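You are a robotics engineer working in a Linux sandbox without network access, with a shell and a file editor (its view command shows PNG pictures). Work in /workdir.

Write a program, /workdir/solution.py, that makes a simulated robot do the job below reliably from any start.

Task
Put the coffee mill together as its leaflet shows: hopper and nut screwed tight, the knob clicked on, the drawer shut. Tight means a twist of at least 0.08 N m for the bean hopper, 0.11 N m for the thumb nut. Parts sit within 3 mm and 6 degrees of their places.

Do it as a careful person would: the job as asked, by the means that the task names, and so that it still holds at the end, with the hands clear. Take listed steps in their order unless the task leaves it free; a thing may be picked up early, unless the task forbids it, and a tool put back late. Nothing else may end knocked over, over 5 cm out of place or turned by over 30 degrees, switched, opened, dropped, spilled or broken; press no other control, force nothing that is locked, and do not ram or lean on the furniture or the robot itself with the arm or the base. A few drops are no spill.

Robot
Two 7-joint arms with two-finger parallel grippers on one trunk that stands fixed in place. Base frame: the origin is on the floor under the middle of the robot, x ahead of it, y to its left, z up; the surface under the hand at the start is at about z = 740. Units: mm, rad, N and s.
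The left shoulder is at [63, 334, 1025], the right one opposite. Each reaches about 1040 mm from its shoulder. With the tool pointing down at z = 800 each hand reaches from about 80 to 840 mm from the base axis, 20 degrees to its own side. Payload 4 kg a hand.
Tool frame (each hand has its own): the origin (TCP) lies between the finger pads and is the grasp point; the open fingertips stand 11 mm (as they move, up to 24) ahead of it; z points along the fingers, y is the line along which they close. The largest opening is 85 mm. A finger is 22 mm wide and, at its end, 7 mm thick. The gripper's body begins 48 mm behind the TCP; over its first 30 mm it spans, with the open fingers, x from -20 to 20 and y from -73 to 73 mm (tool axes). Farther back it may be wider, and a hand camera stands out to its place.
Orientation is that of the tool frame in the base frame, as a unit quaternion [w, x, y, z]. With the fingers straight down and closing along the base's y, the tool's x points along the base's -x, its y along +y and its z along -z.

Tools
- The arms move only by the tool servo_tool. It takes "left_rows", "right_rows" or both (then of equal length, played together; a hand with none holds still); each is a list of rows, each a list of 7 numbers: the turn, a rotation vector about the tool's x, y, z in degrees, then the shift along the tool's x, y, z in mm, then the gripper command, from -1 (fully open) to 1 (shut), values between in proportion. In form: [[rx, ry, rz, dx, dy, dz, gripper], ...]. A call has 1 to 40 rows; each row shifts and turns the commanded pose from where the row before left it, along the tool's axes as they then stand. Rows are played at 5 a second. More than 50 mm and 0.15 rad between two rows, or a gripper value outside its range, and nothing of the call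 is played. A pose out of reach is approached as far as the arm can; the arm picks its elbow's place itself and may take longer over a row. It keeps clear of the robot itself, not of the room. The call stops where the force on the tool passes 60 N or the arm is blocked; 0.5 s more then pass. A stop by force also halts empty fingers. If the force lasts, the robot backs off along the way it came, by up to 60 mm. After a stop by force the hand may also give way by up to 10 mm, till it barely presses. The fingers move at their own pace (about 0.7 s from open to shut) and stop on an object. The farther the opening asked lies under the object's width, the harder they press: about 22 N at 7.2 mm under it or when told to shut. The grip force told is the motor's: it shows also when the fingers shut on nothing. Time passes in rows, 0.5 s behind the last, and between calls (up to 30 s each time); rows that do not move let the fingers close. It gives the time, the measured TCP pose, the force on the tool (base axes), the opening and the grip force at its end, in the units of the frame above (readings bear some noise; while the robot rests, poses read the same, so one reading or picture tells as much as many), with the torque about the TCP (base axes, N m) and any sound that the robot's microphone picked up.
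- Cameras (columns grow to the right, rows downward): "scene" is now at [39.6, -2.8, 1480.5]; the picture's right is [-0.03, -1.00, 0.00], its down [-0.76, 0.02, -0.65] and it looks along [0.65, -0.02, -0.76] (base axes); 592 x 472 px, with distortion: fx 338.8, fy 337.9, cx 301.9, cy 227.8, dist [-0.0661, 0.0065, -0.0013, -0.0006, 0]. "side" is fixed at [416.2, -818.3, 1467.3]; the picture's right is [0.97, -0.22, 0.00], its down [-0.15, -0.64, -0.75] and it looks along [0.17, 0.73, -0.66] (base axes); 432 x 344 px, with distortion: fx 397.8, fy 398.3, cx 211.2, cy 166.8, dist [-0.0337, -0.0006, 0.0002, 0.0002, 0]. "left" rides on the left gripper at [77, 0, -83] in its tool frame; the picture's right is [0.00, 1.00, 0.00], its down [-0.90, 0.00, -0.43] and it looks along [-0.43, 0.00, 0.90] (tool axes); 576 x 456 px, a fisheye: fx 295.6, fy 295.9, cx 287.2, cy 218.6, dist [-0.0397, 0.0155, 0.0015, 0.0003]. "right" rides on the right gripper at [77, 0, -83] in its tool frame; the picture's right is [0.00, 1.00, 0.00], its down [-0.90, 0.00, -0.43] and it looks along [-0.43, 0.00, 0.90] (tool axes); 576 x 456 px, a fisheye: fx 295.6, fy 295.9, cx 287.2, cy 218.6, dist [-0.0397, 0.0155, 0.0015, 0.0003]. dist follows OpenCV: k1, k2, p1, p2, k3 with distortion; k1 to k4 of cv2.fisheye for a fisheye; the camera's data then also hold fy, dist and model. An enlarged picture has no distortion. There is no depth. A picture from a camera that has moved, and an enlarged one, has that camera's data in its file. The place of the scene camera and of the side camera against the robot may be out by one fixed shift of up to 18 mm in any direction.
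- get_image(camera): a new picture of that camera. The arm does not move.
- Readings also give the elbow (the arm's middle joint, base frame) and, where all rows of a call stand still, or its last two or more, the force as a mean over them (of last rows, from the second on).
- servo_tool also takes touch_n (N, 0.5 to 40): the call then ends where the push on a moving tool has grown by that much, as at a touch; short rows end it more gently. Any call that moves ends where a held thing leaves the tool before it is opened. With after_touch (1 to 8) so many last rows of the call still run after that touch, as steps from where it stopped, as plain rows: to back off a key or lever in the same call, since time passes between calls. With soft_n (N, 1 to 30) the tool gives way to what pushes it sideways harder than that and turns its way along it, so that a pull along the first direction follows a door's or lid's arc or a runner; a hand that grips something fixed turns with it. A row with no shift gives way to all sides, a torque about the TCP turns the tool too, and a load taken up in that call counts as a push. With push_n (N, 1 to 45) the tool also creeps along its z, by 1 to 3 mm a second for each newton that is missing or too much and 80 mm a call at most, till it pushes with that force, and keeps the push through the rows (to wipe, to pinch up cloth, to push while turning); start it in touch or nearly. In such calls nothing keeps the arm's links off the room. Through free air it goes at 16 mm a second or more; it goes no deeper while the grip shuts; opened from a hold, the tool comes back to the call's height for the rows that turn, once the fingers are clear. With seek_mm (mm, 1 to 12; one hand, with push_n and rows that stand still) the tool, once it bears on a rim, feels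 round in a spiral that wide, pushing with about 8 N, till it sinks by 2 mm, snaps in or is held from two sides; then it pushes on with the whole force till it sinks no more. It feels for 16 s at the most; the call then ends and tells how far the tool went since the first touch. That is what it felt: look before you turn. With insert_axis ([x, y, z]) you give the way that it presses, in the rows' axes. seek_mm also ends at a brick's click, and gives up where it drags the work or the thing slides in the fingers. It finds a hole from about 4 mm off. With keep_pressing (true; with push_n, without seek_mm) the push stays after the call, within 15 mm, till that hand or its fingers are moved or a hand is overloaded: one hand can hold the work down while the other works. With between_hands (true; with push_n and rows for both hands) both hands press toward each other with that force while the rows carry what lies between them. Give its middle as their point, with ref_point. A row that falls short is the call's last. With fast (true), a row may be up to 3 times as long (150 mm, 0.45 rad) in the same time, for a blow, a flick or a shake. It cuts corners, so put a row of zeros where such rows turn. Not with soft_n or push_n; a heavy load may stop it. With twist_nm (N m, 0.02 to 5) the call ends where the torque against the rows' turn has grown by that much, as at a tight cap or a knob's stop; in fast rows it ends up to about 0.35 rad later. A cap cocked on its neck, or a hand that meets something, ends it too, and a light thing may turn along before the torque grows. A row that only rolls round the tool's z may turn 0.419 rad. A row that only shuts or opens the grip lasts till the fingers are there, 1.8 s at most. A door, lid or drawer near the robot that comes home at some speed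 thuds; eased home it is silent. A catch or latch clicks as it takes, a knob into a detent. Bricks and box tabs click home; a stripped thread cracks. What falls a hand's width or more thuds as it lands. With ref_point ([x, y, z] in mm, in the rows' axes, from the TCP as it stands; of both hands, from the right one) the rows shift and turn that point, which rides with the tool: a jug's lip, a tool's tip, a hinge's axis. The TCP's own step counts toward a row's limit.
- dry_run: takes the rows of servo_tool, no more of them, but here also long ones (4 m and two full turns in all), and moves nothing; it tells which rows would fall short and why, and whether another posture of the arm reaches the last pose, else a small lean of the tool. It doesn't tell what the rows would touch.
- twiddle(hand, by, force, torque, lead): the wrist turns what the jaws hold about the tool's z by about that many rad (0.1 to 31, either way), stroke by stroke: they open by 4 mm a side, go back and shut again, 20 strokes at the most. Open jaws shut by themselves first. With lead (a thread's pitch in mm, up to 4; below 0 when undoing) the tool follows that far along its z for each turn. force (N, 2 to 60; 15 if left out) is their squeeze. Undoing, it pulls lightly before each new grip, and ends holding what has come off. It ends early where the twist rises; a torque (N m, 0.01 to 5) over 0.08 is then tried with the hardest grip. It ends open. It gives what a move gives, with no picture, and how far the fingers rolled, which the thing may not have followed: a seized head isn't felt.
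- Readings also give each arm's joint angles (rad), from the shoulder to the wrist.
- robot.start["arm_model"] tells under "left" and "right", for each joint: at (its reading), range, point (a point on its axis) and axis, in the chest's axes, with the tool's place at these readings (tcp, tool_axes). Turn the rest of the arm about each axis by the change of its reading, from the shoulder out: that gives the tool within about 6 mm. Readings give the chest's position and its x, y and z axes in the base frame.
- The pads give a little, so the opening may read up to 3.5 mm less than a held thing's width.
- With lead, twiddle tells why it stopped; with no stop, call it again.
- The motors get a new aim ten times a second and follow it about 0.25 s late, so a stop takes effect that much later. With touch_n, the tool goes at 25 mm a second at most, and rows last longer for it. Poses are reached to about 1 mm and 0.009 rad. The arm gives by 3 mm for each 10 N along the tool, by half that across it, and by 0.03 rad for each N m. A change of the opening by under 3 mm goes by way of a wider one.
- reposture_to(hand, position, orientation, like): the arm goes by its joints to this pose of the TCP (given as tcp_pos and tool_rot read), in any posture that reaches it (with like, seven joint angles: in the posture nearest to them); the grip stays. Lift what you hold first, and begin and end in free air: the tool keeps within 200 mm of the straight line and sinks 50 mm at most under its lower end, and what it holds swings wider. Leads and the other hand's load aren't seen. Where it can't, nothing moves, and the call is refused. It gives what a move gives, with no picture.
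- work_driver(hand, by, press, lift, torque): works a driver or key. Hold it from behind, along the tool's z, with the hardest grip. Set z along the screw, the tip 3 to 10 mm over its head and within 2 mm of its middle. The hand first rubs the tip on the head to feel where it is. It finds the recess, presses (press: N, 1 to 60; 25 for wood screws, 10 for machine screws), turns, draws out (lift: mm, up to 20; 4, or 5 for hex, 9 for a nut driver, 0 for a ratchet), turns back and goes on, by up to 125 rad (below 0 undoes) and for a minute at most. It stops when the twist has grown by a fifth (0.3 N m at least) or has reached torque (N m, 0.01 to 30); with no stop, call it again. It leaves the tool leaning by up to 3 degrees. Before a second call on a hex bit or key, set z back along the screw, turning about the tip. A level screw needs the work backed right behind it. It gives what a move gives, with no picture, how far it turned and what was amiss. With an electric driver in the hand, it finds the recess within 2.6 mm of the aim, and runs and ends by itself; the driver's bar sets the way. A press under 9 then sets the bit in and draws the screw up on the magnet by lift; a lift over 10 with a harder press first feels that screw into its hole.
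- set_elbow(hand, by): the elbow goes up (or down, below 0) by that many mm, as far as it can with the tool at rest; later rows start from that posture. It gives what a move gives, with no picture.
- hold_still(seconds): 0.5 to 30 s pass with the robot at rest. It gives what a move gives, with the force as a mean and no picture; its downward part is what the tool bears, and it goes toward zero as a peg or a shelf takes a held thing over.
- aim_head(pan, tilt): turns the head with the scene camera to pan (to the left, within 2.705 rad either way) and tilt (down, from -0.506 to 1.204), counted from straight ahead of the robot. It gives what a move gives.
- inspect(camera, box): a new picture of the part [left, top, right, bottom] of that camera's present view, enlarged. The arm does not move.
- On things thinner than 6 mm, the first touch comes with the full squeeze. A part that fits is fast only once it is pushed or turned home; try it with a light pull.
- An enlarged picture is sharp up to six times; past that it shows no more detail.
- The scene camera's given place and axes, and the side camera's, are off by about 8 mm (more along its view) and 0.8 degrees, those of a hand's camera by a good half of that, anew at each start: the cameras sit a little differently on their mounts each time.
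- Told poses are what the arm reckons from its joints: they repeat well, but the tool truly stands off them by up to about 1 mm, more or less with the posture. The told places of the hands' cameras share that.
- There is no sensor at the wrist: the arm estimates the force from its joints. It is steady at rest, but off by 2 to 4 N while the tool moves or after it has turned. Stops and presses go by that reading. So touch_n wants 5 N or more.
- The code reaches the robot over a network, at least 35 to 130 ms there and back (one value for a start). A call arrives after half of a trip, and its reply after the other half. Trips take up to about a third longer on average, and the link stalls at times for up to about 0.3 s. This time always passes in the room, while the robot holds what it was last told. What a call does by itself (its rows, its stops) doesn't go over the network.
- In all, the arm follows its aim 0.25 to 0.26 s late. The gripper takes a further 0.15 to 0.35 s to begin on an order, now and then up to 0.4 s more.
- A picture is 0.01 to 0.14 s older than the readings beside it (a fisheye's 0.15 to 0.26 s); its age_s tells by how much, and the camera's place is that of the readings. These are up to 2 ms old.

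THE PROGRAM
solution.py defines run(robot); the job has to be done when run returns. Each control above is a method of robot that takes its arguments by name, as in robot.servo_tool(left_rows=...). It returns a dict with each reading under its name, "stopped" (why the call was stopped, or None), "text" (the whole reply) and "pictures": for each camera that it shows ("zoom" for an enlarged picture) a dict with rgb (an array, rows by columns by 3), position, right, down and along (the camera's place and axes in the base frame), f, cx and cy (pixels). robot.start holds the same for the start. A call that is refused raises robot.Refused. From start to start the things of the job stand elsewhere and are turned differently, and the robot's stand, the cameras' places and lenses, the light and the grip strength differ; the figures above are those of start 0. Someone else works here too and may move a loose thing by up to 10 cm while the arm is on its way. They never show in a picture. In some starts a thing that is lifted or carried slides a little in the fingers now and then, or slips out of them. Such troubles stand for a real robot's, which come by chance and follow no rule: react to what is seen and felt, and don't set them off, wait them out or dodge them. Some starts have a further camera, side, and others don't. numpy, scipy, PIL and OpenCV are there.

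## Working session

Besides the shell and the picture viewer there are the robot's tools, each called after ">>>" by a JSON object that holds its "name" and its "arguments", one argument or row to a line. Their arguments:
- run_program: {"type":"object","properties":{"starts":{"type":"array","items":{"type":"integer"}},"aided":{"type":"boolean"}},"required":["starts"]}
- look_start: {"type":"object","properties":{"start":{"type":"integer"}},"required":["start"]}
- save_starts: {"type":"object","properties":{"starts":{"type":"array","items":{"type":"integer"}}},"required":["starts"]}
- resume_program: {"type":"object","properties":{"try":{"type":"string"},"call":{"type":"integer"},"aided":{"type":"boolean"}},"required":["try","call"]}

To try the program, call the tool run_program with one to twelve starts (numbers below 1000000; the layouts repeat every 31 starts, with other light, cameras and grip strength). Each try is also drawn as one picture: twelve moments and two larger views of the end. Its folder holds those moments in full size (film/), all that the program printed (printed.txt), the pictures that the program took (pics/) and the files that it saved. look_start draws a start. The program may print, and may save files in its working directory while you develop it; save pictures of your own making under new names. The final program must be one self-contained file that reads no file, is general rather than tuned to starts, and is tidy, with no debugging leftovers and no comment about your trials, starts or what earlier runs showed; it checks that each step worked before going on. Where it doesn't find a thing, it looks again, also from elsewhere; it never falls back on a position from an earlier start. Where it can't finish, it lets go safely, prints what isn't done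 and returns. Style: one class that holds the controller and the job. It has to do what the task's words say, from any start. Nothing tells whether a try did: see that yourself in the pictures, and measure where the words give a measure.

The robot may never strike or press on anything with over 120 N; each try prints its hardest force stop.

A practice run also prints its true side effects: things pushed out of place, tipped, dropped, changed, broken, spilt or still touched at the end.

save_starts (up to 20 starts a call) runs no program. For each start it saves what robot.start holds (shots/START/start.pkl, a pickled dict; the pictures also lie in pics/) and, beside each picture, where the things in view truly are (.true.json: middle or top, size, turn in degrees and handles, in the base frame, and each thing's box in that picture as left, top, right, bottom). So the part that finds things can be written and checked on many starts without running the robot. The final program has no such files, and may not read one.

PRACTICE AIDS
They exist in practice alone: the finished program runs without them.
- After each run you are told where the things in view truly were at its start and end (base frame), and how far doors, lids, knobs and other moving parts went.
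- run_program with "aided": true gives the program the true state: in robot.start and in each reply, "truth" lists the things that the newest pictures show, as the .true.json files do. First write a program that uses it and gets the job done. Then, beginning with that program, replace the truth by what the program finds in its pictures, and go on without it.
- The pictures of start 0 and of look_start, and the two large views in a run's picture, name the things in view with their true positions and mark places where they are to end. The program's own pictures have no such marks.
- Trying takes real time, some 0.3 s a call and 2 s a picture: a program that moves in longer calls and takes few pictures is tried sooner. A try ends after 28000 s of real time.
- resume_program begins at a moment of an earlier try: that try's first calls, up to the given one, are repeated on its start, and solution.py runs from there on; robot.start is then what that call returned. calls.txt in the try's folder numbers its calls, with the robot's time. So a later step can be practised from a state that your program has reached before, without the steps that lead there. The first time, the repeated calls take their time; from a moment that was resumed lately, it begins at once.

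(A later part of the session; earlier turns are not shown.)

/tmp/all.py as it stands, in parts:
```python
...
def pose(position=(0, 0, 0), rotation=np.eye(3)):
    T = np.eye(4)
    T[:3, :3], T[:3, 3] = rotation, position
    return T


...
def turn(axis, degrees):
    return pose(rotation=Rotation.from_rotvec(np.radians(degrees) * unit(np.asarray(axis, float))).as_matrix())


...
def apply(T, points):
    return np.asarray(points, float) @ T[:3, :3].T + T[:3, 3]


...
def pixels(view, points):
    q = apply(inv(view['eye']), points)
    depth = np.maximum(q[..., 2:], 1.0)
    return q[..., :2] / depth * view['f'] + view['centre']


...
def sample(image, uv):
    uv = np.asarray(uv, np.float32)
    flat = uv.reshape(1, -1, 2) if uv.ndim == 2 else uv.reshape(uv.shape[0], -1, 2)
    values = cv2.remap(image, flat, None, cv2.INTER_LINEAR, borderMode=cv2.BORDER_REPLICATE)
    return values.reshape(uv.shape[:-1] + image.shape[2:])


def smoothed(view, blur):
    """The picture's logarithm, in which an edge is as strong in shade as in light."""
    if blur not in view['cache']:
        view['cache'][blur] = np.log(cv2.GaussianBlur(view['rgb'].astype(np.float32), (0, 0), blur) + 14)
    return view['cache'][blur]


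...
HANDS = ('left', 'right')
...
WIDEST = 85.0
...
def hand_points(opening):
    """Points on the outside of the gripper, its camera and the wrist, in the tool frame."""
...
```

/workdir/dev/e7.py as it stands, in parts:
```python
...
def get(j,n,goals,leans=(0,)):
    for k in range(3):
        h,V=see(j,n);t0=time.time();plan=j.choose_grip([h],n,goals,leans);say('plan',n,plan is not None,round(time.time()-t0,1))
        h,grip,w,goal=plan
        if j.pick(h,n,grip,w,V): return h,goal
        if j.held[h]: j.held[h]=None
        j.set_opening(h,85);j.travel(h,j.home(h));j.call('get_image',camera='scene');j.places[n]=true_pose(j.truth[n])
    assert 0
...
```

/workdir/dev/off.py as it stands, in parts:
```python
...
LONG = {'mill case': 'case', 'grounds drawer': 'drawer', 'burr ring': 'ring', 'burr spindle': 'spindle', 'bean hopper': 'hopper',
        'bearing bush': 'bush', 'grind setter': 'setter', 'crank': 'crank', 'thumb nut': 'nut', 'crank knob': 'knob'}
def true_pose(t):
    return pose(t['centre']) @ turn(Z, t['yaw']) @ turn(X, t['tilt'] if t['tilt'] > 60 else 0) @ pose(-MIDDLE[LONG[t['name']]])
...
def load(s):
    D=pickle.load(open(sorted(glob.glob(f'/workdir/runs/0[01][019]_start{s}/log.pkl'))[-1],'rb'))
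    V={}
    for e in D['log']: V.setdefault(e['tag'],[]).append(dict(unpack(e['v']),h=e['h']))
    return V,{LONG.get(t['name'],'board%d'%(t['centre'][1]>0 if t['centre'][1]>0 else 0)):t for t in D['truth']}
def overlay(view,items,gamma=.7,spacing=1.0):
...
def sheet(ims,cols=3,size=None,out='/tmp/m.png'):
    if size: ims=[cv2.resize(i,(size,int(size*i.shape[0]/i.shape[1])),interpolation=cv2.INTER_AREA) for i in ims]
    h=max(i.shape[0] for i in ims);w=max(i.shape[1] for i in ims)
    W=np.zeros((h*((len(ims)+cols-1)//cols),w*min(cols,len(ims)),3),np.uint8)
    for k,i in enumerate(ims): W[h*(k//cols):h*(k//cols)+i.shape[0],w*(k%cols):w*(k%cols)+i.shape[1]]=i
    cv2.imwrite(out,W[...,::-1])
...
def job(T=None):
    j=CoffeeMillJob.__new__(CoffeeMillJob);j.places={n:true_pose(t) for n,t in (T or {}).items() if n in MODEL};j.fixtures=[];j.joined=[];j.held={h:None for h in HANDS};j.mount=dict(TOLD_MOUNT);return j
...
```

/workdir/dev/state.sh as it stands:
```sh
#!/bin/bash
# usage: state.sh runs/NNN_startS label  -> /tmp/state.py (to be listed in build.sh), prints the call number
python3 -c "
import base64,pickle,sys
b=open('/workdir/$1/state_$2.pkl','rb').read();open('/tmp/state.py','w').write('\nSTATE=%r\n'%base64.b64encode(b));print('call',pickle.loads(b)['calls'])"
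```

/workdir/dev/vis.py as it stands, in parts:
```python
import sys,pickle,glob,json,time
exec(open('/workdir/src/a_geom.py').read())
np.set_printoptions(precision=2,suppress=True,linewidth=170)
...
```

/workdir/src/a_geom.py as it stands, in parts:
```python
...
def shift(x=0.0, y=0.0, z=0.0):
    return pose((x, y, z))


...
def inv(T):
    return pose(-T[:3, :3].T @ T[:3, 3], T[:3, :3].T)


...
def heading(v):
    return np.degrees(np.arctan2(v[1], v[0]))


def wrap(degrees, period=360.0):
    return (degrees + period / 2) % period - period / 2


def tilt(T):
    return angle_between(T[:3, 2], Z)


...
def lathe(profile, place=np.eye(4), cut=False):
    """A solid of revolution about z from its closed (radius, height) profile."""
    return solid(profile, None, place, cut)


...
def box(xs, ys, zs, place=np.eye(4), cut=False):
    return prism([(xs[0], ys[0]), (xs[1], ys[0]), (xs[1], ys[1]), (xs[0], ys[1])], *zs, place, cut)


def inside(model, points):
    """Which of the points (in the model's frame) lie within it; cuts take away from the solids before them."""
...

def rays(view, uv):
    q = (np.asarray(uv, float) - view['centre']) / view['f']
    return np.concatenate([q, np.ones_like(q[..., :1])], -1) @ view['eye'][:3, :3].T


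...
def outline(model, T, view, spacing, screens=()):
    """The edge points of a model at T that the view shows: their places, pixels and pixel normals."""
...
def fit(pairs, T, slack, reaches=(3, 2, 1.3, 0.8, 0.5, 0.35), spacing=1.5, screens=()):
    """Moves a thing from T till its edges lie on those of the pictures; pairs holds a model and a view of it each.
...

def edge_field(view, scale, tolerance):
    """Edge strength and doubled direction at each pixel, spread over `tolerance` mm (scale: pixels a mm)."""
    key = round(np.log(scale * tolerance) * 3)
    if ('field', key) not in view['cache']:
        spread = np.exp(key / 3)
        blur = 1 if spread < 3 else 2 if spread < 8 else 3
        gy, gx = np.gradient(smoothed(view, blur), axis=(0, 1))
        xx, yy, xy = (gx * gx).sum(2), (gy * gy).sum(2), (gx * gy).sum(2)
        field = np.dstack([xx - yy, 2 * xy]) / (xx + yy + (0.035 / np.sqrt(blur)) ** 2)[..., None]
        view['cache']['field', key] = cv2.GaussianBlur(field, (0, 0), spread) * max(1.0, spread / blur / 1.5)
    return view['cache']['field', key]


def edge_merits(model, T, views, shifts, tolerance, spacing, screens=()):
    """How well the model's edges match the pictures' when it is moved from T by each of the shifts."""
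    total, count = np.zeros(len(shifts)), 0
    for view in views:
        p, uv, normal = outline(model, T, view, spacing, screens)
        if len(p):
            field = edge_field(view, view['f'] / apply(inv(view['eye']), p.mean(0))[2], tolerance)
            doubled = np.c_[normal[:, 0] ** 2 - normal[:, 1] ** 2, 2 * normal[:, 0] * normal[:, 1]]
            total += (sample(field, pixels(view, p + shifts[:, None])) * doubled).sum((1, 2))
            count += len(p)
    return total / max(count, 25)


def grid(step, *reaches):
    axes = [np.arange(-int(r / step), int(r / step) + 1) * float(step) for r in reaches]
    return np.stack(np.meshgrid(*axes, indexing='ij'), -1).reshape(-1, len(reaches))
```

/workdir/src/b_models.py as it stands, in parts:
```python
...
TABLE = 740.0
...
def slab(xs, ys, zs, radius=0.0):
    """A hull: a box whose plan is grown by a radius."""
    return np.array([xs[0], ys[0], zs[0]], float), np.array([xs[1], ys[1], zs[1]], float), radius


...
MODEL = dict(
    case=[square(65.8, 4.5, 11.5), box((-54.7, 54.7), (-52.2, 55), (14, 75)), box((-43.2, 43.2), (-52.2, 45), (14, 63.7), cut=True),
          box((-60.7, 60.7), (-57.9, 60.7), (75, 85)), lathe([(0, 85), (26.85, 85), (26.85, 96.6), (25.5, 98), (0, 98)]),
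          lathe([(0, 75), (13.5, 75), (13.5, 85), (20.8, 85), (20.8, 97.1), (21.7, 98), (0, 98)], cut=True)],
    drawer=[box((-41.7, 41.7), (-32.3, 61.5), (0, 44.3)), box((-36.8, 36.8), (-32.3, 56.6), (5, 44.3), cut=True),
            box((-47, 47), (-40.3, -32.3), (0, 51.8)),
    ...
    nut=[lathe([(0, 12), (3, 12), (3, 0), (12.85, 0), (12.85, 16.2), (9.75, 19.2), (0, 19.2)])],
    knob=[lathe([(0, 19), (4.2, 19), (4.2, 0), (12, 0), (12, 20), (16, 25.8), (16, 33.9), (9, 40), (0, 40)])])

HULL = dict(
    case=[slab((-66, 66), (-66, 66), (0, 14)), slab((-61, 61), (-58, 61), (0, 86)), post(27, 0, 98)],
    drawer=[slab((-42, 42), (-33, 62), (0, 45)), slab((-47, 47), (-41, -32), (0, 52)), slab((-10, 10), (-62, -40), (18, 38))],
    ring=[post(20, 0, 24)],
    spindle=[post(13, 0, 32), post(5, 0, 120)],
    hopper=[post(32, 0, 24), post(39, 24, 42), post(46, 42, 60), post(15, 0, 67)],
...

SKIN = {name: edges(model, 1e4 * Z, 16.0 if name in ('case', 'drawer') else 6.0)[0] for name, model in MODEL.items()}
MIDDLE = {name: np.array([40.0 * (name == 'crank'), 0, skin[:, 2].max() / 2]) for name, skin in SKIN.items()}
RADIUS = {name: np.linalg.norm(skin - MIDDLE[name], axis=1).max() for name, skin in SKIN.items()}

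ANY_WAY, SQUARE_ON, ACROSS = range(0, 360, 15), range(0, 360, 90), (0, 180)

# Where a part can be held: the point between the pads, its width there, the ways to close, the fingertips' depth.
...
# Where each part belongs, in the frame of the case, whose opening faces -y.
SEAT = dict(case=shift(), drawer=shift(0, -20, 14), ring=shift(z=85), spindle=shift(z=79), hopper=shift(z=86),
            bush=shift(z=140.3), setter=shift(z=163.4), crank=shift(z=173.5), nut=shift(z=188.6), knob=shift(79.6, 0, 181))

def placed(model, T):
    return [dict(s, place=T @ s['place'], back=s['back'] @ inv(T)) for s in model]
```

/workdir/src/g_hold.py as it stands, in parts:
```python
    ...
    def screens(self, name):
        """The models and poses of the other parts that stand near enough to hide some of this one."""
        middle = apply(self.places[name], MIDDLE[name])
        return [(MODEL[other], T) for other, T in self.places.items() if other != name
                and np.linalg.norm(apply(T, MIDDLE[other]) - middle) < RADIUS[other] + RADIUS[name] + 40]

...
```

```bash
cd /workdir
sed -i 's/hopper=shift(z=86),/hopper=shift(z=85.5),/; s/bush=shift(z=140.3), setter=shift(z=163.4), crank=shift(z=173.5), nut=shift(z=188.6), knob=shift(79.6, 0, 181))/bush=shift(z=139.8), setter=shift(z=162.9), crank=shift(z=173), nut=shift(z=188.1), knob=shift(79.6, 0, 180.5))/' src/b_models.py
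cat > /tmp/t.py <<'E'
exec(open('/workdir/dev/off.py').read())
PT=dict(case=[(40,40,85),(-40,40,85),(45,0,85),(0,-45,85)],drawer=[(0,0,5),(0,-36,52),(20,20,5),(-39,0,44)],ring=[(16.5,0,24),(0,16.5,24),(-16.5,0,24)],hopper=[(0,36,42),(0,-36,42),(0,44,60)],bush=[(9,0,23),(-9,0,23),(0,9,23)],nut=[(0,0,19),(5,0,19)],knob=[(0,0,40),(8,0,40)],crank=[(30,0,7),(50,0,7)],setter=[(10,0,10),(-10,0,10)],spindle=[(0,0,60),(0,0,90)])
R={}
for s in range(20):
    V,T=load(s)
    for h in HANDS:
        vs=[v for v in V['survey'] if v['h']==h]
        L=np.vstack([smoothed(v,2)[20:440:12,::12].reshape(-1,3) for v in vs]);ch=lambda L:np.c_[L[:,0]-L[:,2],L[:,1]-(L[:,0]+L[:,2])/2]
        base=np.median(ch(L),0)
        for v in vs:
            b=np.median(smoothed(v,2)[20:440:12,::12].mean(2))
            items=[(n,apply(true_pose(T[n]),p)) for n,p in PT.items() if T[n]['tilt']==0]+[('board',apply(pose(t['centre'])@turn(Z,t['yaw']),[(100,110,-3),(-100,110,-3),(100,-110,-3),(0,-110,-3)])) for n,t in T.items() if 'board' in n]+[('table',np.array([(330,y,740) for y in range(-400,400,50)]))]
            for n,p in items:
                uv=pixels(v,p);uv=uv[(uv>10).all(1)&(uv<[566,440]).all(1)]
                if len(uv): l=sample(smoothed(v,2),uv);R.setdefault(n,[]).extend(np.c_[ch(l)-base,l.mean(1)-b])
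for n,r in R.items(): r=np.array(r);print(n.ljust(8),len(r),'warm',np.percentile(r[:,0],[2,10,50,90,98]),'green',np.percentile(r[:,1],[10,50,90]),'light',np.percentile(r[:,2],[2,10,50,90,98]))
E
python3 /tmp/t.py
```

```text
board    213 warm [-0.33 -0.3  -0.27  0.03  1.18] green [-0.    0.02  0.03] light [-1.11 -0.46 -0.17 -0.01  0.27]
spindle  109 warm [-0.34 -0.3  -0.19 -0.11 -0.06] green [0.   0.01 0.04] light [-0.77 -0.64 -0.47 -0.33 -0.25]
table    301 warm [-0.06 -0.05 -0.    0.02  0.03] green [-0.01 -0.    0.  ] light [-0.07  0.05  0.18  0.41  0.56]
bush     201 warm [0.32 0.72 1.59 1.83 1.9 ] green [0.2  0.56 0.66] light [-1.19 -1.11 -0.74  0.17  0.3 ]
case     233 warm [0.05 0.41 1.   1.35 1.47] green [-0.05  0.09  0.23] light [-1.26 -1.11 -0.85 -0.38 -0.01]
ring     160 warm [-0.12 -0.08 -0.01  0.07  0.12] green [-0.02 -0.02 -0.01] light [-0.54 -0.41 -0.19  0.11  0.35]
nut      111 warm [0.48 0.91 1.81 1.95 2.01] green [0.27 0.66 0.72] light [-1.19 -1.07 -0.72  0.1   0.35]
knob     121 warm [0.47 0.59 0.85 1.07 1.22] green [0.03 0.12 0.21] light [-0.94 -0.78 -0.42 -0.16  0.05]
setter   189 warm [-0.14 -0.11 -0.01  0.13  0.21] green [-0.02 -0.02 -0.01] light [-0.8  -0.69 -0.2   0.54  0.71]
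crank    89 warm [-0.18 -0.17 -0.08  0.21  0.38] green [-0.13 -0.06 -0.03] light [-1.91 -1.79 -1.36 -0.85 -0.64]
drawer   207 warm [0.45 0.6  0.94 1.28 1.44] green [0.06 0.16 0.3 ] light [-1.28 -0.97 -0.5  -0.21 -0.15]
hopper   85 warm [0.5  0.66 1.25 1.54 1.63] green [-0.05  0.06  0.18] light [-1.54 -1.48 -1.16 -0.41 -0.06]
```

```bash
cd /workdir; python3 - <<'E'
s=open('src/a_geom.py').read()
a=s.index("def edge_field(");b=s.index("def grid(")
s=s[:a]+'''def edge_field(view, scale, tolerance):
    """Edge strength and doubled direction at each pixel, spread over `tolerance` mm (scale: pixels a mm)."""
    key = round(np.log(scale * tolerance) * 3)
    if ('field', key) not in view['cache']:
        spread = np.exp(key / 3)
        blur = 1 if spread < 3 else 2 if spread < 8 else 3
        gy, gx = np.gradient(smoothed(view, blur), axis=(0, 1))
        xx, yy, xy = (gx * gx).sum(2), (gy * gy).sum(2), (gx * gy).sum(2)
        field = np.dstack([xx - yy, 2 * xy]) / (xx + yy + (0.035 / np.sqrt(blur)) ** 2)[..., None]
        view['cache']['field', key] = cv2.GaussianBlur(field, (0, 0), spread) * max(1.0, spread / blur / 1.5)
    return view['cache']['field', key]


def warmth(view):
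    return smoothed(view, 2)[..., 0] - smoothed(view, 2)[..., 2]


def tint(view, colour):
    """How well each pixel agrees with a colour, from 0 to 1, judged against the table's."""
    if colour not in view['cache']:
        warm, light = warmth(view) - view['neutral'], smoothed(view, 2).mean(2)
        yellow = np.clip((warm - 0.2) / 0.25, 0, 1)
        view['cache'][colour] = dict(
            warm=yellow, blue=np.clip((-warm - 0.08) / 0.12, 0, 1), steel=1 - yellow,
            black=np.clip((np.median(light) - light - 0.3) / 0.5, 0, 1) * (1 - yellow))[colour].astype(np.float32)
    return view['cache'][colour]


def free(view):
    """1 where the picture is open to the search, 0 at its border and where something known covers it."""
    if 'free' not in view['cache']:
        view['cache']['free'] = np.pad(np.ones(np.array(view['rgb'].shape[:2]) - 4, np.float32), 2)
    return view['cache']['free']


def cover(view, points):
    outer = cv2.convexHull(np.clip(pixels(view, points), -3000, 3000).astype(np.int32))
    cv2.fillConvexPoly(free(view), outer, 0)
    cv2.polylines(free(view), [outer], True, 0, 5)


def edge_merits(model, T, views, shifts, tolerance, spacing, screens=()):
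    """How well the model's edges match the pictures' when it is moved from T by each of the shifts."""
    total, count, most = np.zeros(len(shifts)), np.zeros(len(shifts)), 25
    for view in views:
        p, uv, normal = outline(model, T, view, spacing, screens)
        if len(p):
            field = edge_field(view, view['f'] / apply(inv(view['eye']), p.mean(0))[2], tolerance)
            doubled = np.c_[normal[:, 0] ** 2 - normal[:, 1] ** 2, 2 * normal[:, 0] * normal[:, 1]]
            uv = shifted_pixels(view, p, shifts)
            shown = sample(free(view), uv)
            total += np.einsum('spk,pk,sp->s', sample(field, uv), doubled, shown)
            count, most = count + shown.sum(1), max(most, len(p))
    return total / np.maximum(count, most)


def colour_merits(points, colour, views, shifts):
    """What share of these points, moved by each of the shifts, the pictures show in that colour."""
    total, count = np.zeros(len(shifts)), np.zeros(len(shifts))
    for view in views:
        uv = shifted_pixels(view, points, shifts)
        shown = sample(free(view), uv)
        total, count = total + (sample(tint(view, colour), uv) * shown).sum(1), count + shown.sum(1)
    return total / np.maximum(count, len(points))


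'''+s[b:]
s=s.replace('''def rays(view, uv):''','''def shifted_pixels(view, points, shifts):
    q = apply(inv(view['eye']), points).T.astype(np.float32)[:, None] + (shifts @ view['eye'][:3, :3]).T.astype(np.float32)[..., None]
    scale = np.float32(view['f']) / np.maximum(q[2], 1)
    return np.dstack([q[0] * scale + np.float32(view['centre'][0]), q[1] * scale + np.float32(view['centre'][1])])


def rays(view, uv):''')
open('src/a_geom.py','w').write(s)

s=open('src/b_models.py').read()
s=s.replace("""    knob=[lathe([(0, 19), (4.2, 19), (4.2, 0), (12, 0), (12, 20), (16, 25.8), (16, 33.9), (9, 40), (0, 40)])])
""","""    knob=[lathe([(0, 19), (4.2, 19), (4.2, 0), (12, 0), (12, 20), (16, 25.8), (16, 33.9), (9, 40), (0, 40)])],
    board=[box((-125, 125), (-140, 140), (0, 8))])

COLOUR = dict(case='warm', drawer='warm', ring='steel', spindle='steel', hopper='warm', bush='warm', setter='steel',
              crank='black', nut='warm', knob='warm', board='blue')
ALIKE = ('knob', 'bush', 'nut')
""")
s=s.replace("16.0 if name in ('case', 'drawer') else 6.0","16.0 if name in ('case', 'drawer', 'board') else 6.0")
s=s.replace("""
ANY_WAY, SQUARE_ON""","""

def core(name):
    \"\"\"Some points within a part.\"\"\"
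    points = np.random.default_rng(0).uniform(SKIN[name].min(0), SKIN[name].max(0), (2000, 3))
    return points[inside(MODEL[name], points)][:40]


CORE = {name: core(name) for name in MODEL}
ANY_WAY, SQUARE_ON""")
s+='''

# ---------------------------------------------------------------- finding parts in pictures

YAWS = dict(case=range(0, 360, 6), drawer=range(0, 360, 8), crank=range(0, 360, 10), setter=(0, 10, 20), board=range(-30, 31, 3))
SPINS = dict(hopper=range(0, 180, 5), spindle=range(0, 90, 6), setter=range(0, 90, 3))
SURE = dict(case=0.33, drawer=0.38, ring=0.5, spindle=0.4, hopper=0.45, bush=0.6, setter=0.45, crank=0.4, nut=0.55, knob=0.55)


def tips(least, most, step):
    """Turns that tip the z axis all round, by angles in this range."""
    return [turn(turn(Z, a)[:3, 0], angle) for angle in np.arange(least, most + 1, step)
            for a in np.linspace(0, 360, max(1, round(360 * np.sin(np.radians(angle)) / step)), endpoint=False)]


def attitudes(name, fallen):
    """The ways in which a part may rest: on its foot or nearly, or else fallen over."""
    if name == 'crank':
        leans = [turn(X, a) @ turn(Y, b) for a in (-135, -90, -45, 45, 90, 135, 180) for b in (0, -10 * (a == 180))] if fallen else tips(0, 13, 13)
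    elif name in ('case', 'drawer'):
        leans = [turn(axis, a) for axis in (X, Y) for a in (-12, 12)] if fallen else [np.eye(4)]
    elif name == 'spindle':
        leans = tips(82, 98, 5.3) if fallen else [np.eye(4)]
    elif fallen:
        leans = tips(37.5, 90 if name in ('ring', 'setter') else 180, 13)
    else:
        leans = tips(0, 14, 7) if name == 'hopper' else tips(0, 24, 12)
    return [turn(Z, yaw) @ lean for yaw in YAWS.get(name, (0,)) for lean in leans]


def resting(name, attitude, spot):
    """The pose of a part in this attitude with its middle over a spot and its lowest point on the table."""
    T = attitude @ pose(-MIDDLE[name])
    return shift(spot[0], spot[1], TABLE - apply(T, SKIN[name])[:, 2].min()) @ T


def search(name, views, turns, spot, reach, tolerance):
    """For each attitude, the best pose of a part near a spot, with its merit; the best come first."""
    levels = (0,) if name in ('case', 'board') else (0, 8, 16) if name == 'setter' else (0, 8) if tolerance > 2 else (0, 4, 8)
    shifts = np.array([(x, y, z) for x, y in grid(1.25 * tolerance, reach, reach) for z in levels])
    found = []
    for attitude in turns:
        T = resting(name, attitude, spot)
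        colour = colour_merits(apply(T, CORE[name][:16]), COLOUR[name], views, shifts)
        likely = np.flatnonzero(colour > max(0.4, colour.max() - 0.2))
        if len(likely):
            spacing = np.clip(RADIUS[name] / 7, 3, 14)
            merits = colour[likely] * (0.15 + edge_merits(MODEL[name], T, views, shifts[likely], tolerance, spacing))
            found.append((merits.max(), pose(shifts[likely[merits.argmax()]]) @ T))
    return sorted(found, key=lambda option: -option[0])


def scan(name, views, spots, fallen=False):
    """The best poses of a part round these spots of the table, from wide pictures."""
    turns = attitudes(name, True)[::3] if fallen else [turn(Z, yaw) for yaw in YAWS.get(name, (0,))[:15 if name == 'case' else None]]
    tolerance, found = np.clip(RADIUS[name] / 22, 1.5, 5), []
    for spot in spots:
        showing = [view for view in views if np.abs(pixels(view, resting(name, np.eye(4), spot)[:3, 3]) / view['rgb'].shape[0] - 0.5).max() < 0.53]
        shifts = grid(8, 48, 48, 0)
        if colour_merits(apply(resting(name, np.eye(4), spot), CORE[name]), COLOUR[name], showing, shifts).max() > (0.25 if name == 'crank' else 0.45):
            found += search(name, showing, turns, spot, 41, tolerance)[:1]
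    return sorted(found, key=lambda option: -option[0])


def settle(name, T, views, screens, reaches=(3, 2, 1.3, 0.8, 0.5, 0.35), slack=(5, 5, 5, 10, 10, 8)):
    """The pose near T at which a part fits the pictures best, and the share of its edges that they show."""
    centred = placed(MODEL[name], pose(-MIDDLE[name]))
    T, share = fit([(centred, view) for view in views], T @ pose(MIDDLE[name]), slack, reaches,
                   np.clip(RADIUS[name] / 14, 1.3, 5), screens)
    return T @ pose(-MIDDLE[name]), share


def spun(name, T, views, screens):
    """A part's pose with the turn about its own axis that fits the pictures best."""
    marks = placed(MODEL[name][dict(hopper=2, spindle=1, setter=0)[name]:], np.eye(4))
    options = [T @ turn(Z, angle) for angle in SPINS[name]]
    return max(options, key=lambda P: edge_merits(marks, P, views, np.zeros((1, 3)), RADIUS[name] / 60 if name == 'hopper' else 0.3, 1.2, screens)[0])


def recognise(name, views, spot, screens, fallen):
    """The pose of a part near a spot, from close pictures, and how surely they show it (1 and over: no doubt)."""
    best = np.eye(4), 0.0
    tolerance = np.clip(RADIUS[name] / 22, 1.3, 4)
    for _, T in search(name, views, attitudes(name, fallen), spot, 12, tolerance)[:4]:
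        T, _ = settle(name, T, views, screens, tolerance * np.array([1.5, 1.2, 0.9]))
        T, share = settle(name, spun(name, T, views, screens) if name in SPINS else T, views, screens, (1.3, 0.8, 0.5, 0.35))
        best = max(best, (T, share / SURE[name]), key=lambda option: option[1])
    return best
'''
open('src/b_models.py','w').write(s)
s=open('dev/off.py').read()
s=s.replace("    return V,{LONG","""    for h in HANDS:
        n=np.median([warmth(v)[20:440:12,::12] for v in V['survey'] if v['h']==h])
        for v in sum(V.values(),[]):
            if v['h']==h: v['neutral']=n
    return V,{LONG""")
open('dev/off.py','w').write(s)
E
cat > dev/t_rec.py <<'E'
exec(open('/workdir/dev/off.py').read())
cv2.setNumThreads(1)
rng=np.random.default_rng(1)
for s in map(int,sys.argv[1].split(',')):
    V,T=load(s);j=job(T);row=[]
    for n in (sys.argv[2].split(',') if len(sys.argv)>2 else HULL):
        t0=time.time();spot=np.array(T[n]['centre'])+rng.uniform(-6,6,3)
        P,q=recognise(n,V[n],spot,j.screens(n),False);f=''
        if q<1.1:
            P2,q2=recognise(n,V[n],spot,j.screens(n),True);f='f'
            if q2>q: P,q,f=P2,q2,'F'
        e=apply(P,MIDDLE[n])-T[n]['centre'];per=dict(case=360,drawer=360,crank=360,hopper=180,spindle=90,setter=90).get(n)
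        dy=wrap(heading(P[:3,0])-T[n]['yaw'],per) if per else 0
        bad=np.abs(e).max()>2.6 or abs(dy)>4 or abs(tilt(P)-T[n]['tilt'])>3
        row.append(f"{n[:3]} {q:.1f}{f} {time.time()-t0:.0f}s"+(f" BAD{e.round(1)} dy{dy:.0f} t{tilt(P):.0f}/{T[n]['tilt']}" if bad else f" t{T[n]['tilt']}" if T[n]['tilt'] else ''))
    print(s,' | '.join(row),flush=True)
E
export OMP_NUM_THREADS=1 OPENBLAS_NUM_THREADS=1; (python3 dev/t_rec.py 0,2,7,8 > /tmp/a.txt 2>&1 & sleep 2; python3 dev/t_rec.py 9,14,16,19 > /tmp/b.txt 2>&1; wait); cat /tmp/a.txt /tmp/b.txt
```

```text
0 cas 1.2 2s | dra 1.3 1s t5 | rin 1.3 1s | spi 1.2 0s | hop 1.2 2s t9 | bus 1.4 1s | set 1.5 6s | cra 1.4 2s t6 | nut 1.4 1s | kno 1.4 1s
2 cas 1.4 2s | dra 1.2 2s | rin 1.4 1s t22 | spi 1.3 0s | hop 1.2 3s | bus 1.2 1s | set 1.6 5s | cra 1.2 2s | nut 1.3 0s | kno 1.2 1s
7 cas 1.4 2s | dra 1.4 1s | rin 1.5 1s | spi 1.4 0s | hop 1.1f 7s t9 | bus 1.4 1s | set 1.6 6s | cra 1.4 2s t9 | nut 1.5 0s | kno 1.3F 3s t139
8 cas 1.2 2s | dra 1.1 2s | rin 1.4 1s | spi 1.2 1s | hop 1.1 3s | bus 1.3 1s | set 1.2 5s | cra 1.4 1s | nut 1.2F 2s t90 | kno 1.3 1s
9 cas 1.3 2s BAD[ 1.  -0.6 -0.6] dy180 t0/0 | dra 1.3 1s | rin 1.3 1s | spi 1.1 1s | hop 1.3 2s | bus 1.5 1s | set 1.4 5s | cra 1.3F 3s t90 | nut 1.4 1s | kno 1.3 1s
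14 cas 1.0f 7s BAD[ 3.6  0.8 -0.3] dy-180 t1/0 | dra 1.3 1s | rin 1.4 1s | spi 1.3 0s | hop 1.1f 7s t12 | bus 1.2F 2s t180 | set 1.1f 19s | cra 1.1f 4s | nut 1.0f 2s | kno 1.1f 4s
16 cas 1.2 3s BAD[ 0.2  0.3 -0.5] dy90 t0/0 | dra 1.4 2s | rin 1.3 1s | spi 1.4 0s | hop 1.2 2s | bus 1.4 1s | set 1.5 5s | cra 1.2 2s | nut 1.4 1s t31 | kno 1.5 1s
19 cas 1.3 3s | dra 1.2 2s | rin 1.5 1s | spi 1.2 1s | hop 1.2 2s | bus 1.4 1s | set 1.4 5s | cra 1.4 2s t6 | nut 1.3 1s | kno 1.4 1s
```

```bash
cd /workdir; cat > /tmp/t.py <<'E'
exec(open('/workdir/dev/off.py').read())
for s in range(20):
    V,T=load(s);j=job(T);n='case';sc=j.screens(n)
    P,_=settle(n,j.places[n],V[n],sc)
    o=[];o2=[]
    for a in (0,90,180,270):
        Q,sh=settle(n,P@turn(Z,a),V[n],sc,(2,1.3,.8,.5,.35),(2,2,2,.3,.3,2));o.append(sh)
        d=[]
        for v in V[n]:
            e=apply(inv(P@turn(Z,a)),v['eye'][:3,3])
            if e[1]<-90:
                L=smoothed(v,2).mean(2);f=lambda p:np.median(sample(L,pixels(v,apply(P@turn(Z,a),p))))
                d.append(f([(x,-52,57) for x in(-49,49,-48,48)])-f([(x,-52,57) for x in range(-30,31,10)]))
        o2.append(np.round(d,2).tolist())
    print(s,np.round(np.array(o)/o[0],2),o2)
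E
python3 /tmp/t.py
```

```text
0 [1.   0.88 0.86 0.92] [[0.019999999552965164], [0.009999999776482582, 0.14000000059604645], [0.07999999821186066], []]
1 [1.   0.76 0.83 0.85] [[0.019999999552965164], [-0.07000000029802322], [], []]
2 [1.   0.82 0.89 0.83] [[0.44999998807907104], [], [], [0.029999999329447746]]
3 [1.   0.84 0.81 0.8 ] [[0.7400000095367432], [0.10999999940395355], [], [0.11999999731779099]]
4 [1.   0.82 0.84 0.81] [[0.009999999776482582, 0.6600000262260437], [], [], [0.10999999940395355]]
5 [1.   0.96 0.88 0.85] [[0.800000011920929], [-0.11999999731779099], [], []]
6 [1.   0.83 0.81 0.8 ] [[-0.029999999329447746], [], [-0.05999999865889549], [-0.03999999910593033]]
7 [1.   0.79 0.91 0.77] [[0.5199999809265137], [-0.03999999910593033], [], [-0.019999999552965164]]
8 [1.   0.84 0.83 0.81] [[0.7300000190734863], [-0.11999999731779099], [], []]
9 [1.   0.84 0.88 0.82] [[0.6000000238418579, -0.10999999940395355], [0.03999999910593033], [], [0.07999999821186066]]
10 [1.   0.81 0.84 0.83] [[0.009999999776482582, 0.699999988079071], [-0.23000000417232513], [], [0.05000000074505806]]
11 [1.   0.88 0.84 0.83] [[], [0.05000000074505806], [-0.03999999910593033, 0.07000000029802322], [0.05999999865889549]]
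12 [1.   0.86 0.81 0.8 ] [[], [], [0.07999999821186066], [-0.3799999952316284, -0.05000000074505806]]
13 [1.   0.79 0.88 0.78] [[0.6700000166893005, -0.15000000596046448], [-0.029999999329447746], [], [0.12999999523162842]]
14 [1.   0.84 0.87 0.83] [[0.6700000166893005, 0.11999999731779099], [-0.20999999344348907], [], [0.28999999165534973]]
15 [1.   0.8  0.84 0.78] [[], [0.10999999940395355], [], [0.07000000029802322]]
16 [1.   0.87 0.84 0.85] [[0.9399999976158142], [-0.23999999463558197], [], [0.019999999552965164]]
17 [1.   0.86 0.82 0.81] [[], [], [0.009999999776482582], [-0.38999998569488525, -0.03999999910593033]]
18 [1.   0.88 0.87 0.84] [[0.5199999809265137], [0.10999999940395355], [], [0.12999999523162842]]
19 [1.   0.84 0.88 0.83] [[0.46000000834465027, -0.25], [-0.10999999940395355], [], [0.07000000029802322]]
```

```bash
cd /workdir; python3 - <<'E'
s=open('src/b_models.py').read()
s=s.replace("board=range(-30, 31, 3))","board=range(-120, -59, 3))")
s=s.replace("""        best = max(best, (T, share / SURE[name]), key=lambda option: option[1])
    return best
""","""        best = max(best, (T, share / SURE[name]), key=lambda option: option[1])
    return facing(best[0], views, screens) if name == 'case' and best[1] else best


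def facing(T, views, screens):
    \"\"\"The case's pose with its opening on the side that fits best, and how surely the pictures show it.\"\"\"
    options = [settle('case', T @ turn(Z, a), views, screens, (3, 2, 1.3, 0.8, 0.5, 0.35), (3, 3, 2, 0.3, 0.3, 2)) for a in SQUARE_ON]
    T, share = max(options, key=lambda option: option[1])
    return T, share / SURE['case']
""")
s=s.replace("    marks = placed(MODEL[name][dict(hopper=2, spindle=1, setter=0)[name]:], np.eye(4))\n","    marks = MODEL[name][dict(hopper=2, spindle=1, setter=0)[name]:]\n")
s=s.replace("""    else:
        leans = tips(0, 14, 7) if name == 'hopper' else tips(0, 24, 12)""","""    else:
        leans = tips(0, 14, 7) if name == 'hopper' else tips(0, 12 if name == 'setter' else 24, 12)""")
open('src/b_models.py','w').write(s)
E
cat > src/f_find.py <<'E'

    # ------------------------------------------------------------ finding the parts

    def find_boards(self, views):
        """Notes the two parts boards, what is mounted on them, and the leaflet that stands behind the right one."""
        boards = []
        for _, T in scan('board', views, BENCH):
            if len(boards) < 2 and all(np.linalg.norm((T - other)[:3, 3]) > 240 for other in boards):
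                boards.append(settle('board', T, views, (), (6, 4, 3, 2, 1.3), (10, 10, 0.3, 0.1, 0.1, 3))[0])
        self.fixtures = [(T, hull) for T, hull in zip(sorted(boards, key=lambda T: T[1, 3]), (RIGHT_BOARD, LEFT_BOARD))]
        self.fixtures += [(T, LEAFLET) for T, _ in self.fixtures[:1]]

    def cover_known(self, views, skip=()):
        for view in views:
            for finger in np.split(hand_points(WIDEST)[:60].reshape(5, 3, 2, 2, 3), 2, axis=2):
                cover(view, apply(view['tool'], finger.reshape(-1, 3) * [1.2, 1, 1]))
            for T, _ in self.fixtures[2:]:
                cover(view, apply(T, LEAFLET_FACE))
            for name, T in self.places.items():
                if name not in skip:
                    cover(view, apply(T, SKIN[name]))

    def find_parts(self, names, views, spots, fallen=False):
        """Notes roughly where these parts are; each hides its place from the search for the next."""
        self.cover_known(views)
        groups = [[name] for name in names if name not in ALIKE] + [[name for name in names if name in ALIKE]]
        for group in groups:
            options = [(merit, T, name) for name in group for merit, T in scan(name, views, spots, fallen)]
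            taken = []
            for merit, T, name in sorted(options, key=lambda option: -option[0]):
                middle = apply(T, MIDDLE[name])
                if name not in self.places and merit > LEAST_MERIT and all(np.linalg.norm(middle - other) > 24 for other in taken):
                    self.places[name] = T
                    taken.append(middle)
                    self.log.append((name, merit, [o[0] for o in options if o[2] == name and np.linalg.norm((o[1] - T)[:2, 3]) > 45][:1]))
                    for view in views:
                        cover(view, apply(T, SKIN[name]))
E
cat >> src/b_models.py <<'E'


BENCH = [(x, y) for x in range(320, 900, 80) for y in range(-600, 601, 80)]
LEAST_MERIT = 0.1
SEARCH_ORDER = ('case', 'hopper', 'drawer', 'crank', 'ring', 'setter', 'spindle', 'knob', 'bush', 'nut')
BOARD = slab((-125, 125), (-140, 140), (0, 8))
LEFT_BOARD = [BOARD]
RIGHT_BOARD = [BOARD]
LEAFLET = [slab((-185, 236), (140, 335), (0, 265))]
LEAFLET_FACE = np.array([(x, y, z) for x in (-185, 236) for y, z in ((140, 0), (335, 0), (260, 265))])
E
cat > dev/t_sur.py <<'E'
exec(open('/workdir/dev/off.py').read())
cv2.setNumThreads(1)
for s in map(int,sys.argv[1].split(',')):
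    V,T=load(s);j=job();j.log=[];t0=time.time();S=V['survey']
    j.cover_known(S);j.find_boards(S);t1=time.time()
    B=[t for n,t in T.items() if 'board' in n];row=[]
    for P,_ in j.fixtures[:2]:
        t=min(B,key=lambda t:np.linalg.norm(P[:3,3]-t['centre']));row.append(f"{np.linalg.norm((P[:3,3]-t['centre'])[:2]):.0f}/{heading(P[:3,0])-t['yaw']:.0f}")
    j.find_parts(SEARCH_ORDER,S,BENCH)
    for n,m,m2 in j.log:
        e=np.linalg.norm((apply(j.places[n],MIDDLE[n])-T[n]['centre'])[:2]);row.append(f"{n[:3]} {m:.2f}/{(m2+[0])[0]:.2f}"+(f" BAD{e:.0f}" if e>7 else ''))
    print(s,f'{t1-t0:.0f}+{time.time()-t1:.0f}s',' '.join(row),[n for n in HULL if n not in j.places] or '',flush=True)
    pickle.dump((j.places,j.fixtures),open(f'/tmp/sur{s}.pkl','wb'))
E
export OMP_NUM_THREADS=1 OPENBLAS_NUM_THREADS=1; (timeout 500 python3 dev/t_sur.py 0,2,7,8 > /tmp/a.txt 2>&1 & sleep 2; timeout 500 python3 dev/t_sur.py 9,14,16,19 > /tmp/b.txt 2>&1; wait); cat /tmp/a.txt /tmp/b.txt
```

```text
0 6+80s 240/-0 1/-0 cas 0.91/0.32 hop 0.73/0.46 dra 0.76/0.47 cra 0.79/0.46 rin 0.85/0.83 set 0.43/0.32 spi 0.63/0.44 nut 1.17/0.78 BAD255 kno 0.81/0.74 bus 0.62/1.14 BAD254 
2 5+77s 238/0 1/-0 cas 0.98/0.39 hop 0.85/0.47 dra 0.78/0.35 cra 0.83/0.53 rin 0.80/0.69 set 0.48/0.33 spi 0.52/0.50 BAD77 bus 1.04/0.68 nut 0.97/0.84 kno 0.91/0.75 
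7 5+76s 168/1 209/-0 cas 1.06/0.42 hop 0.73/0.51 dra 0.81/0.58 cra 0.85/0.77 BAD461 rin 0.90/0.76 set 0.44/0.40 spi 0.54/0.53 BAD168 nut 1.02/0.99 BAD105 bus 0.83/0.99 BAD104 kno 0.48/0.75 BAD8 
8 6+87s 239/-0 2/-0 cas 0.98/0.33 hop 0.78/0.44 dra 0.80/0.16 cra 0.84/0.67 rin 0.98/0.73 set 0.38/0.37 spi 0.57/0.43 bus 0.96/0.71 nut 0.82/0.81 kno 0.79/0.61 
9 6+78s 240/-0 0/-0 cas 0.89/0.41 hop 0.81/0.50 dra 0.77/0.24 BAD25 cra 0.63/0.59 BAD488 rin 0.94/0.80 set 0.47/0.45 spi 0.62/0.58 nut 1.13/0.91 BAD305 kno 0.84/0.81 bus 0.76/1.08 BAD304 
14 5+77s 479/-4 2/0 cas 1.03/0.42 hop 0.73/0.49 dra 0.78/0.10 BAD28 cra 0.90/0.86 BAD184 rin 0.87/0.72 set 0.41/0.36 spi 0.57/0.49 nut 1.13/0.82 kno 0.78/0.62 bus 0.72/0.89 
16 6+76s 164/0 178/-15 cas 0.85/0.32 hop 0.77/0.46 dra 0.77/0.57 cra 0.84/0.54 rin 0.97/0.74 set 0.47/0.39 spi 0.60/0.52 bus 0.82/0.55 kno 0.81/0.50 nut 0.73/0.79 
19 6+86s 477/-7 3/0 cas 0.98/0.42 hop 0.84/0.50 dra 0.77/0.45 BAD26 cra 0.77/0.64 rin 0.89/0.69 set 0.39/0.37 spi 0.59/0.43 bus 1.01/0.80 nut 0.90/1.00 kno 0.76/0.65 
```

```bash
cd /workdir; cat > /tmp/t.py <<'E'
exec(open('/workdir/dev/off.py').read())
ims=[]
for s in (0,9):
    V,T=load(s);j=job();S=V['survey'];j.cover_known(S)
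    P=np.dstack([*np.meshgrid(np.arange(950,250,-2.),np.arange(650,-650,-2.),indexing='ij'),np.full((350,650),748.)])
    W=np.array([sample(free(v),pixels(v,P)) for v in S])+1e-6
    m=lambda f:(np.array([sample(f(v),pixels(v,P)).reshape(350,650,-1) for v in S])*W[...,None]).sum(0)/W.sum(0)[...,None]
    im=m(lambda v:v['rgb']).astype(np.uint8).copy()
    pl,fx=pickle.load(open(f'/tmp/sur{s}.pkl','rb'))
    for B,_ in fx[:2]:
        q=apply(B,[(-125,-140,0),(125,-140,0),(125,140,0),(-125,140,0)]);cv2.polylines(im,[np.c_[(650-q[:,1])/2,(950-q[:,0])/2].astype(np.int32)],True,(255,0,0))
    ims+=[im,(255*np.dstack([m(lambda v:tint(v,c)) for c in('warm','black','blue')])).astype(np.uint8)]
    print([(n,t['centre']) for n,t in T.items() if 'board' in n],[f[0][:3,3] for f in fx])
sheet(ims,2)
E
python3 /tmp/t.py; python3 -m cProfile -s tottime dev/t_sur.py 0 | head -22 | cut -c1-150
```

```text
[('board0', [880.0, -332.0, 873.0]), ('board1', [648.0, 174.0, 751.0])] [array([ 640.95, -308.33,  740.  ]), array([648.62, 173.16, 739.97]), array([ 640.95, -308.33,  740.  ])]
[('board0', [875.0, -270.0, 873.0]), ('board1', [668.0, 239.0, 751.0])] [array([ 636.27, -244.42,  740.01]), array([668.13, 239.33, 739.97]), array([ 636.27, -244.42,  740.01])]
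0 8+92s 240/-0 1/-0 cas 0.91/0.32 hop 0.73/0.46 dra 0.76/0.47 cra 0.79/0.46 rin 0.85/0.83 set 0.43/0.32 spi 0.63/0.44 nut 1.17/0.78 BAD255 kno 0.81/0.
         32918145 function calls (32903502 primitive calls) in 100.620 seconds

   Ordered by: internal time

   ncalls  tottime  percall  cumtime  percall filename:lineno(function)
    35808   24.793    0.001   27.005    0.001 all.py:177(shifted_pixels)
    71841   18.600    0.000   18.600    0.000 {remap}
   764793    7.284    0.000    7.414    0.000 all.py:34(apply)
    12827    6.391    0.000    6.391    0.000 {built-in method numpy._core._multiarray_umath.c_einsum}
    26241    6.280    0.000   12.863    0.000 all.py:113(inside)
   494096    4.077    0.000   14.883    0.000 all.py:137(line)
   639696    3.438    0.000    3.438    0.000 {method 'reduce' of 'numpy.ufunc' objects}
    26230    3.097    0.000   16.503    0.001 all.py:164(unhidden)
    13126    2.195    0.000   21.698    0.002 all.py:129(edges)
   962612    2.169    0.000    3.783    0.000 _linalg.py:2623(norm)
   132150    1.628    0.000    2.275    0.000 _index_tricks_impl.py:344(__getitem__)
   486766    1.548    0.000    2.414    0.000 _stride_tricks_impl.py:340(_broadcast_to)
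    35869    1.548    0.000    1.687    0.000 _shape_base_impl.py:676(dstack)
   481442    1.374    0.000    5.578    0.000 all.py:133(add)
   467913    1.108    0.000    3.307    0.000 all.py:12(unit)
   428440    0.916    0.000    1.158    0.000 numeric.py:910(outer)
```

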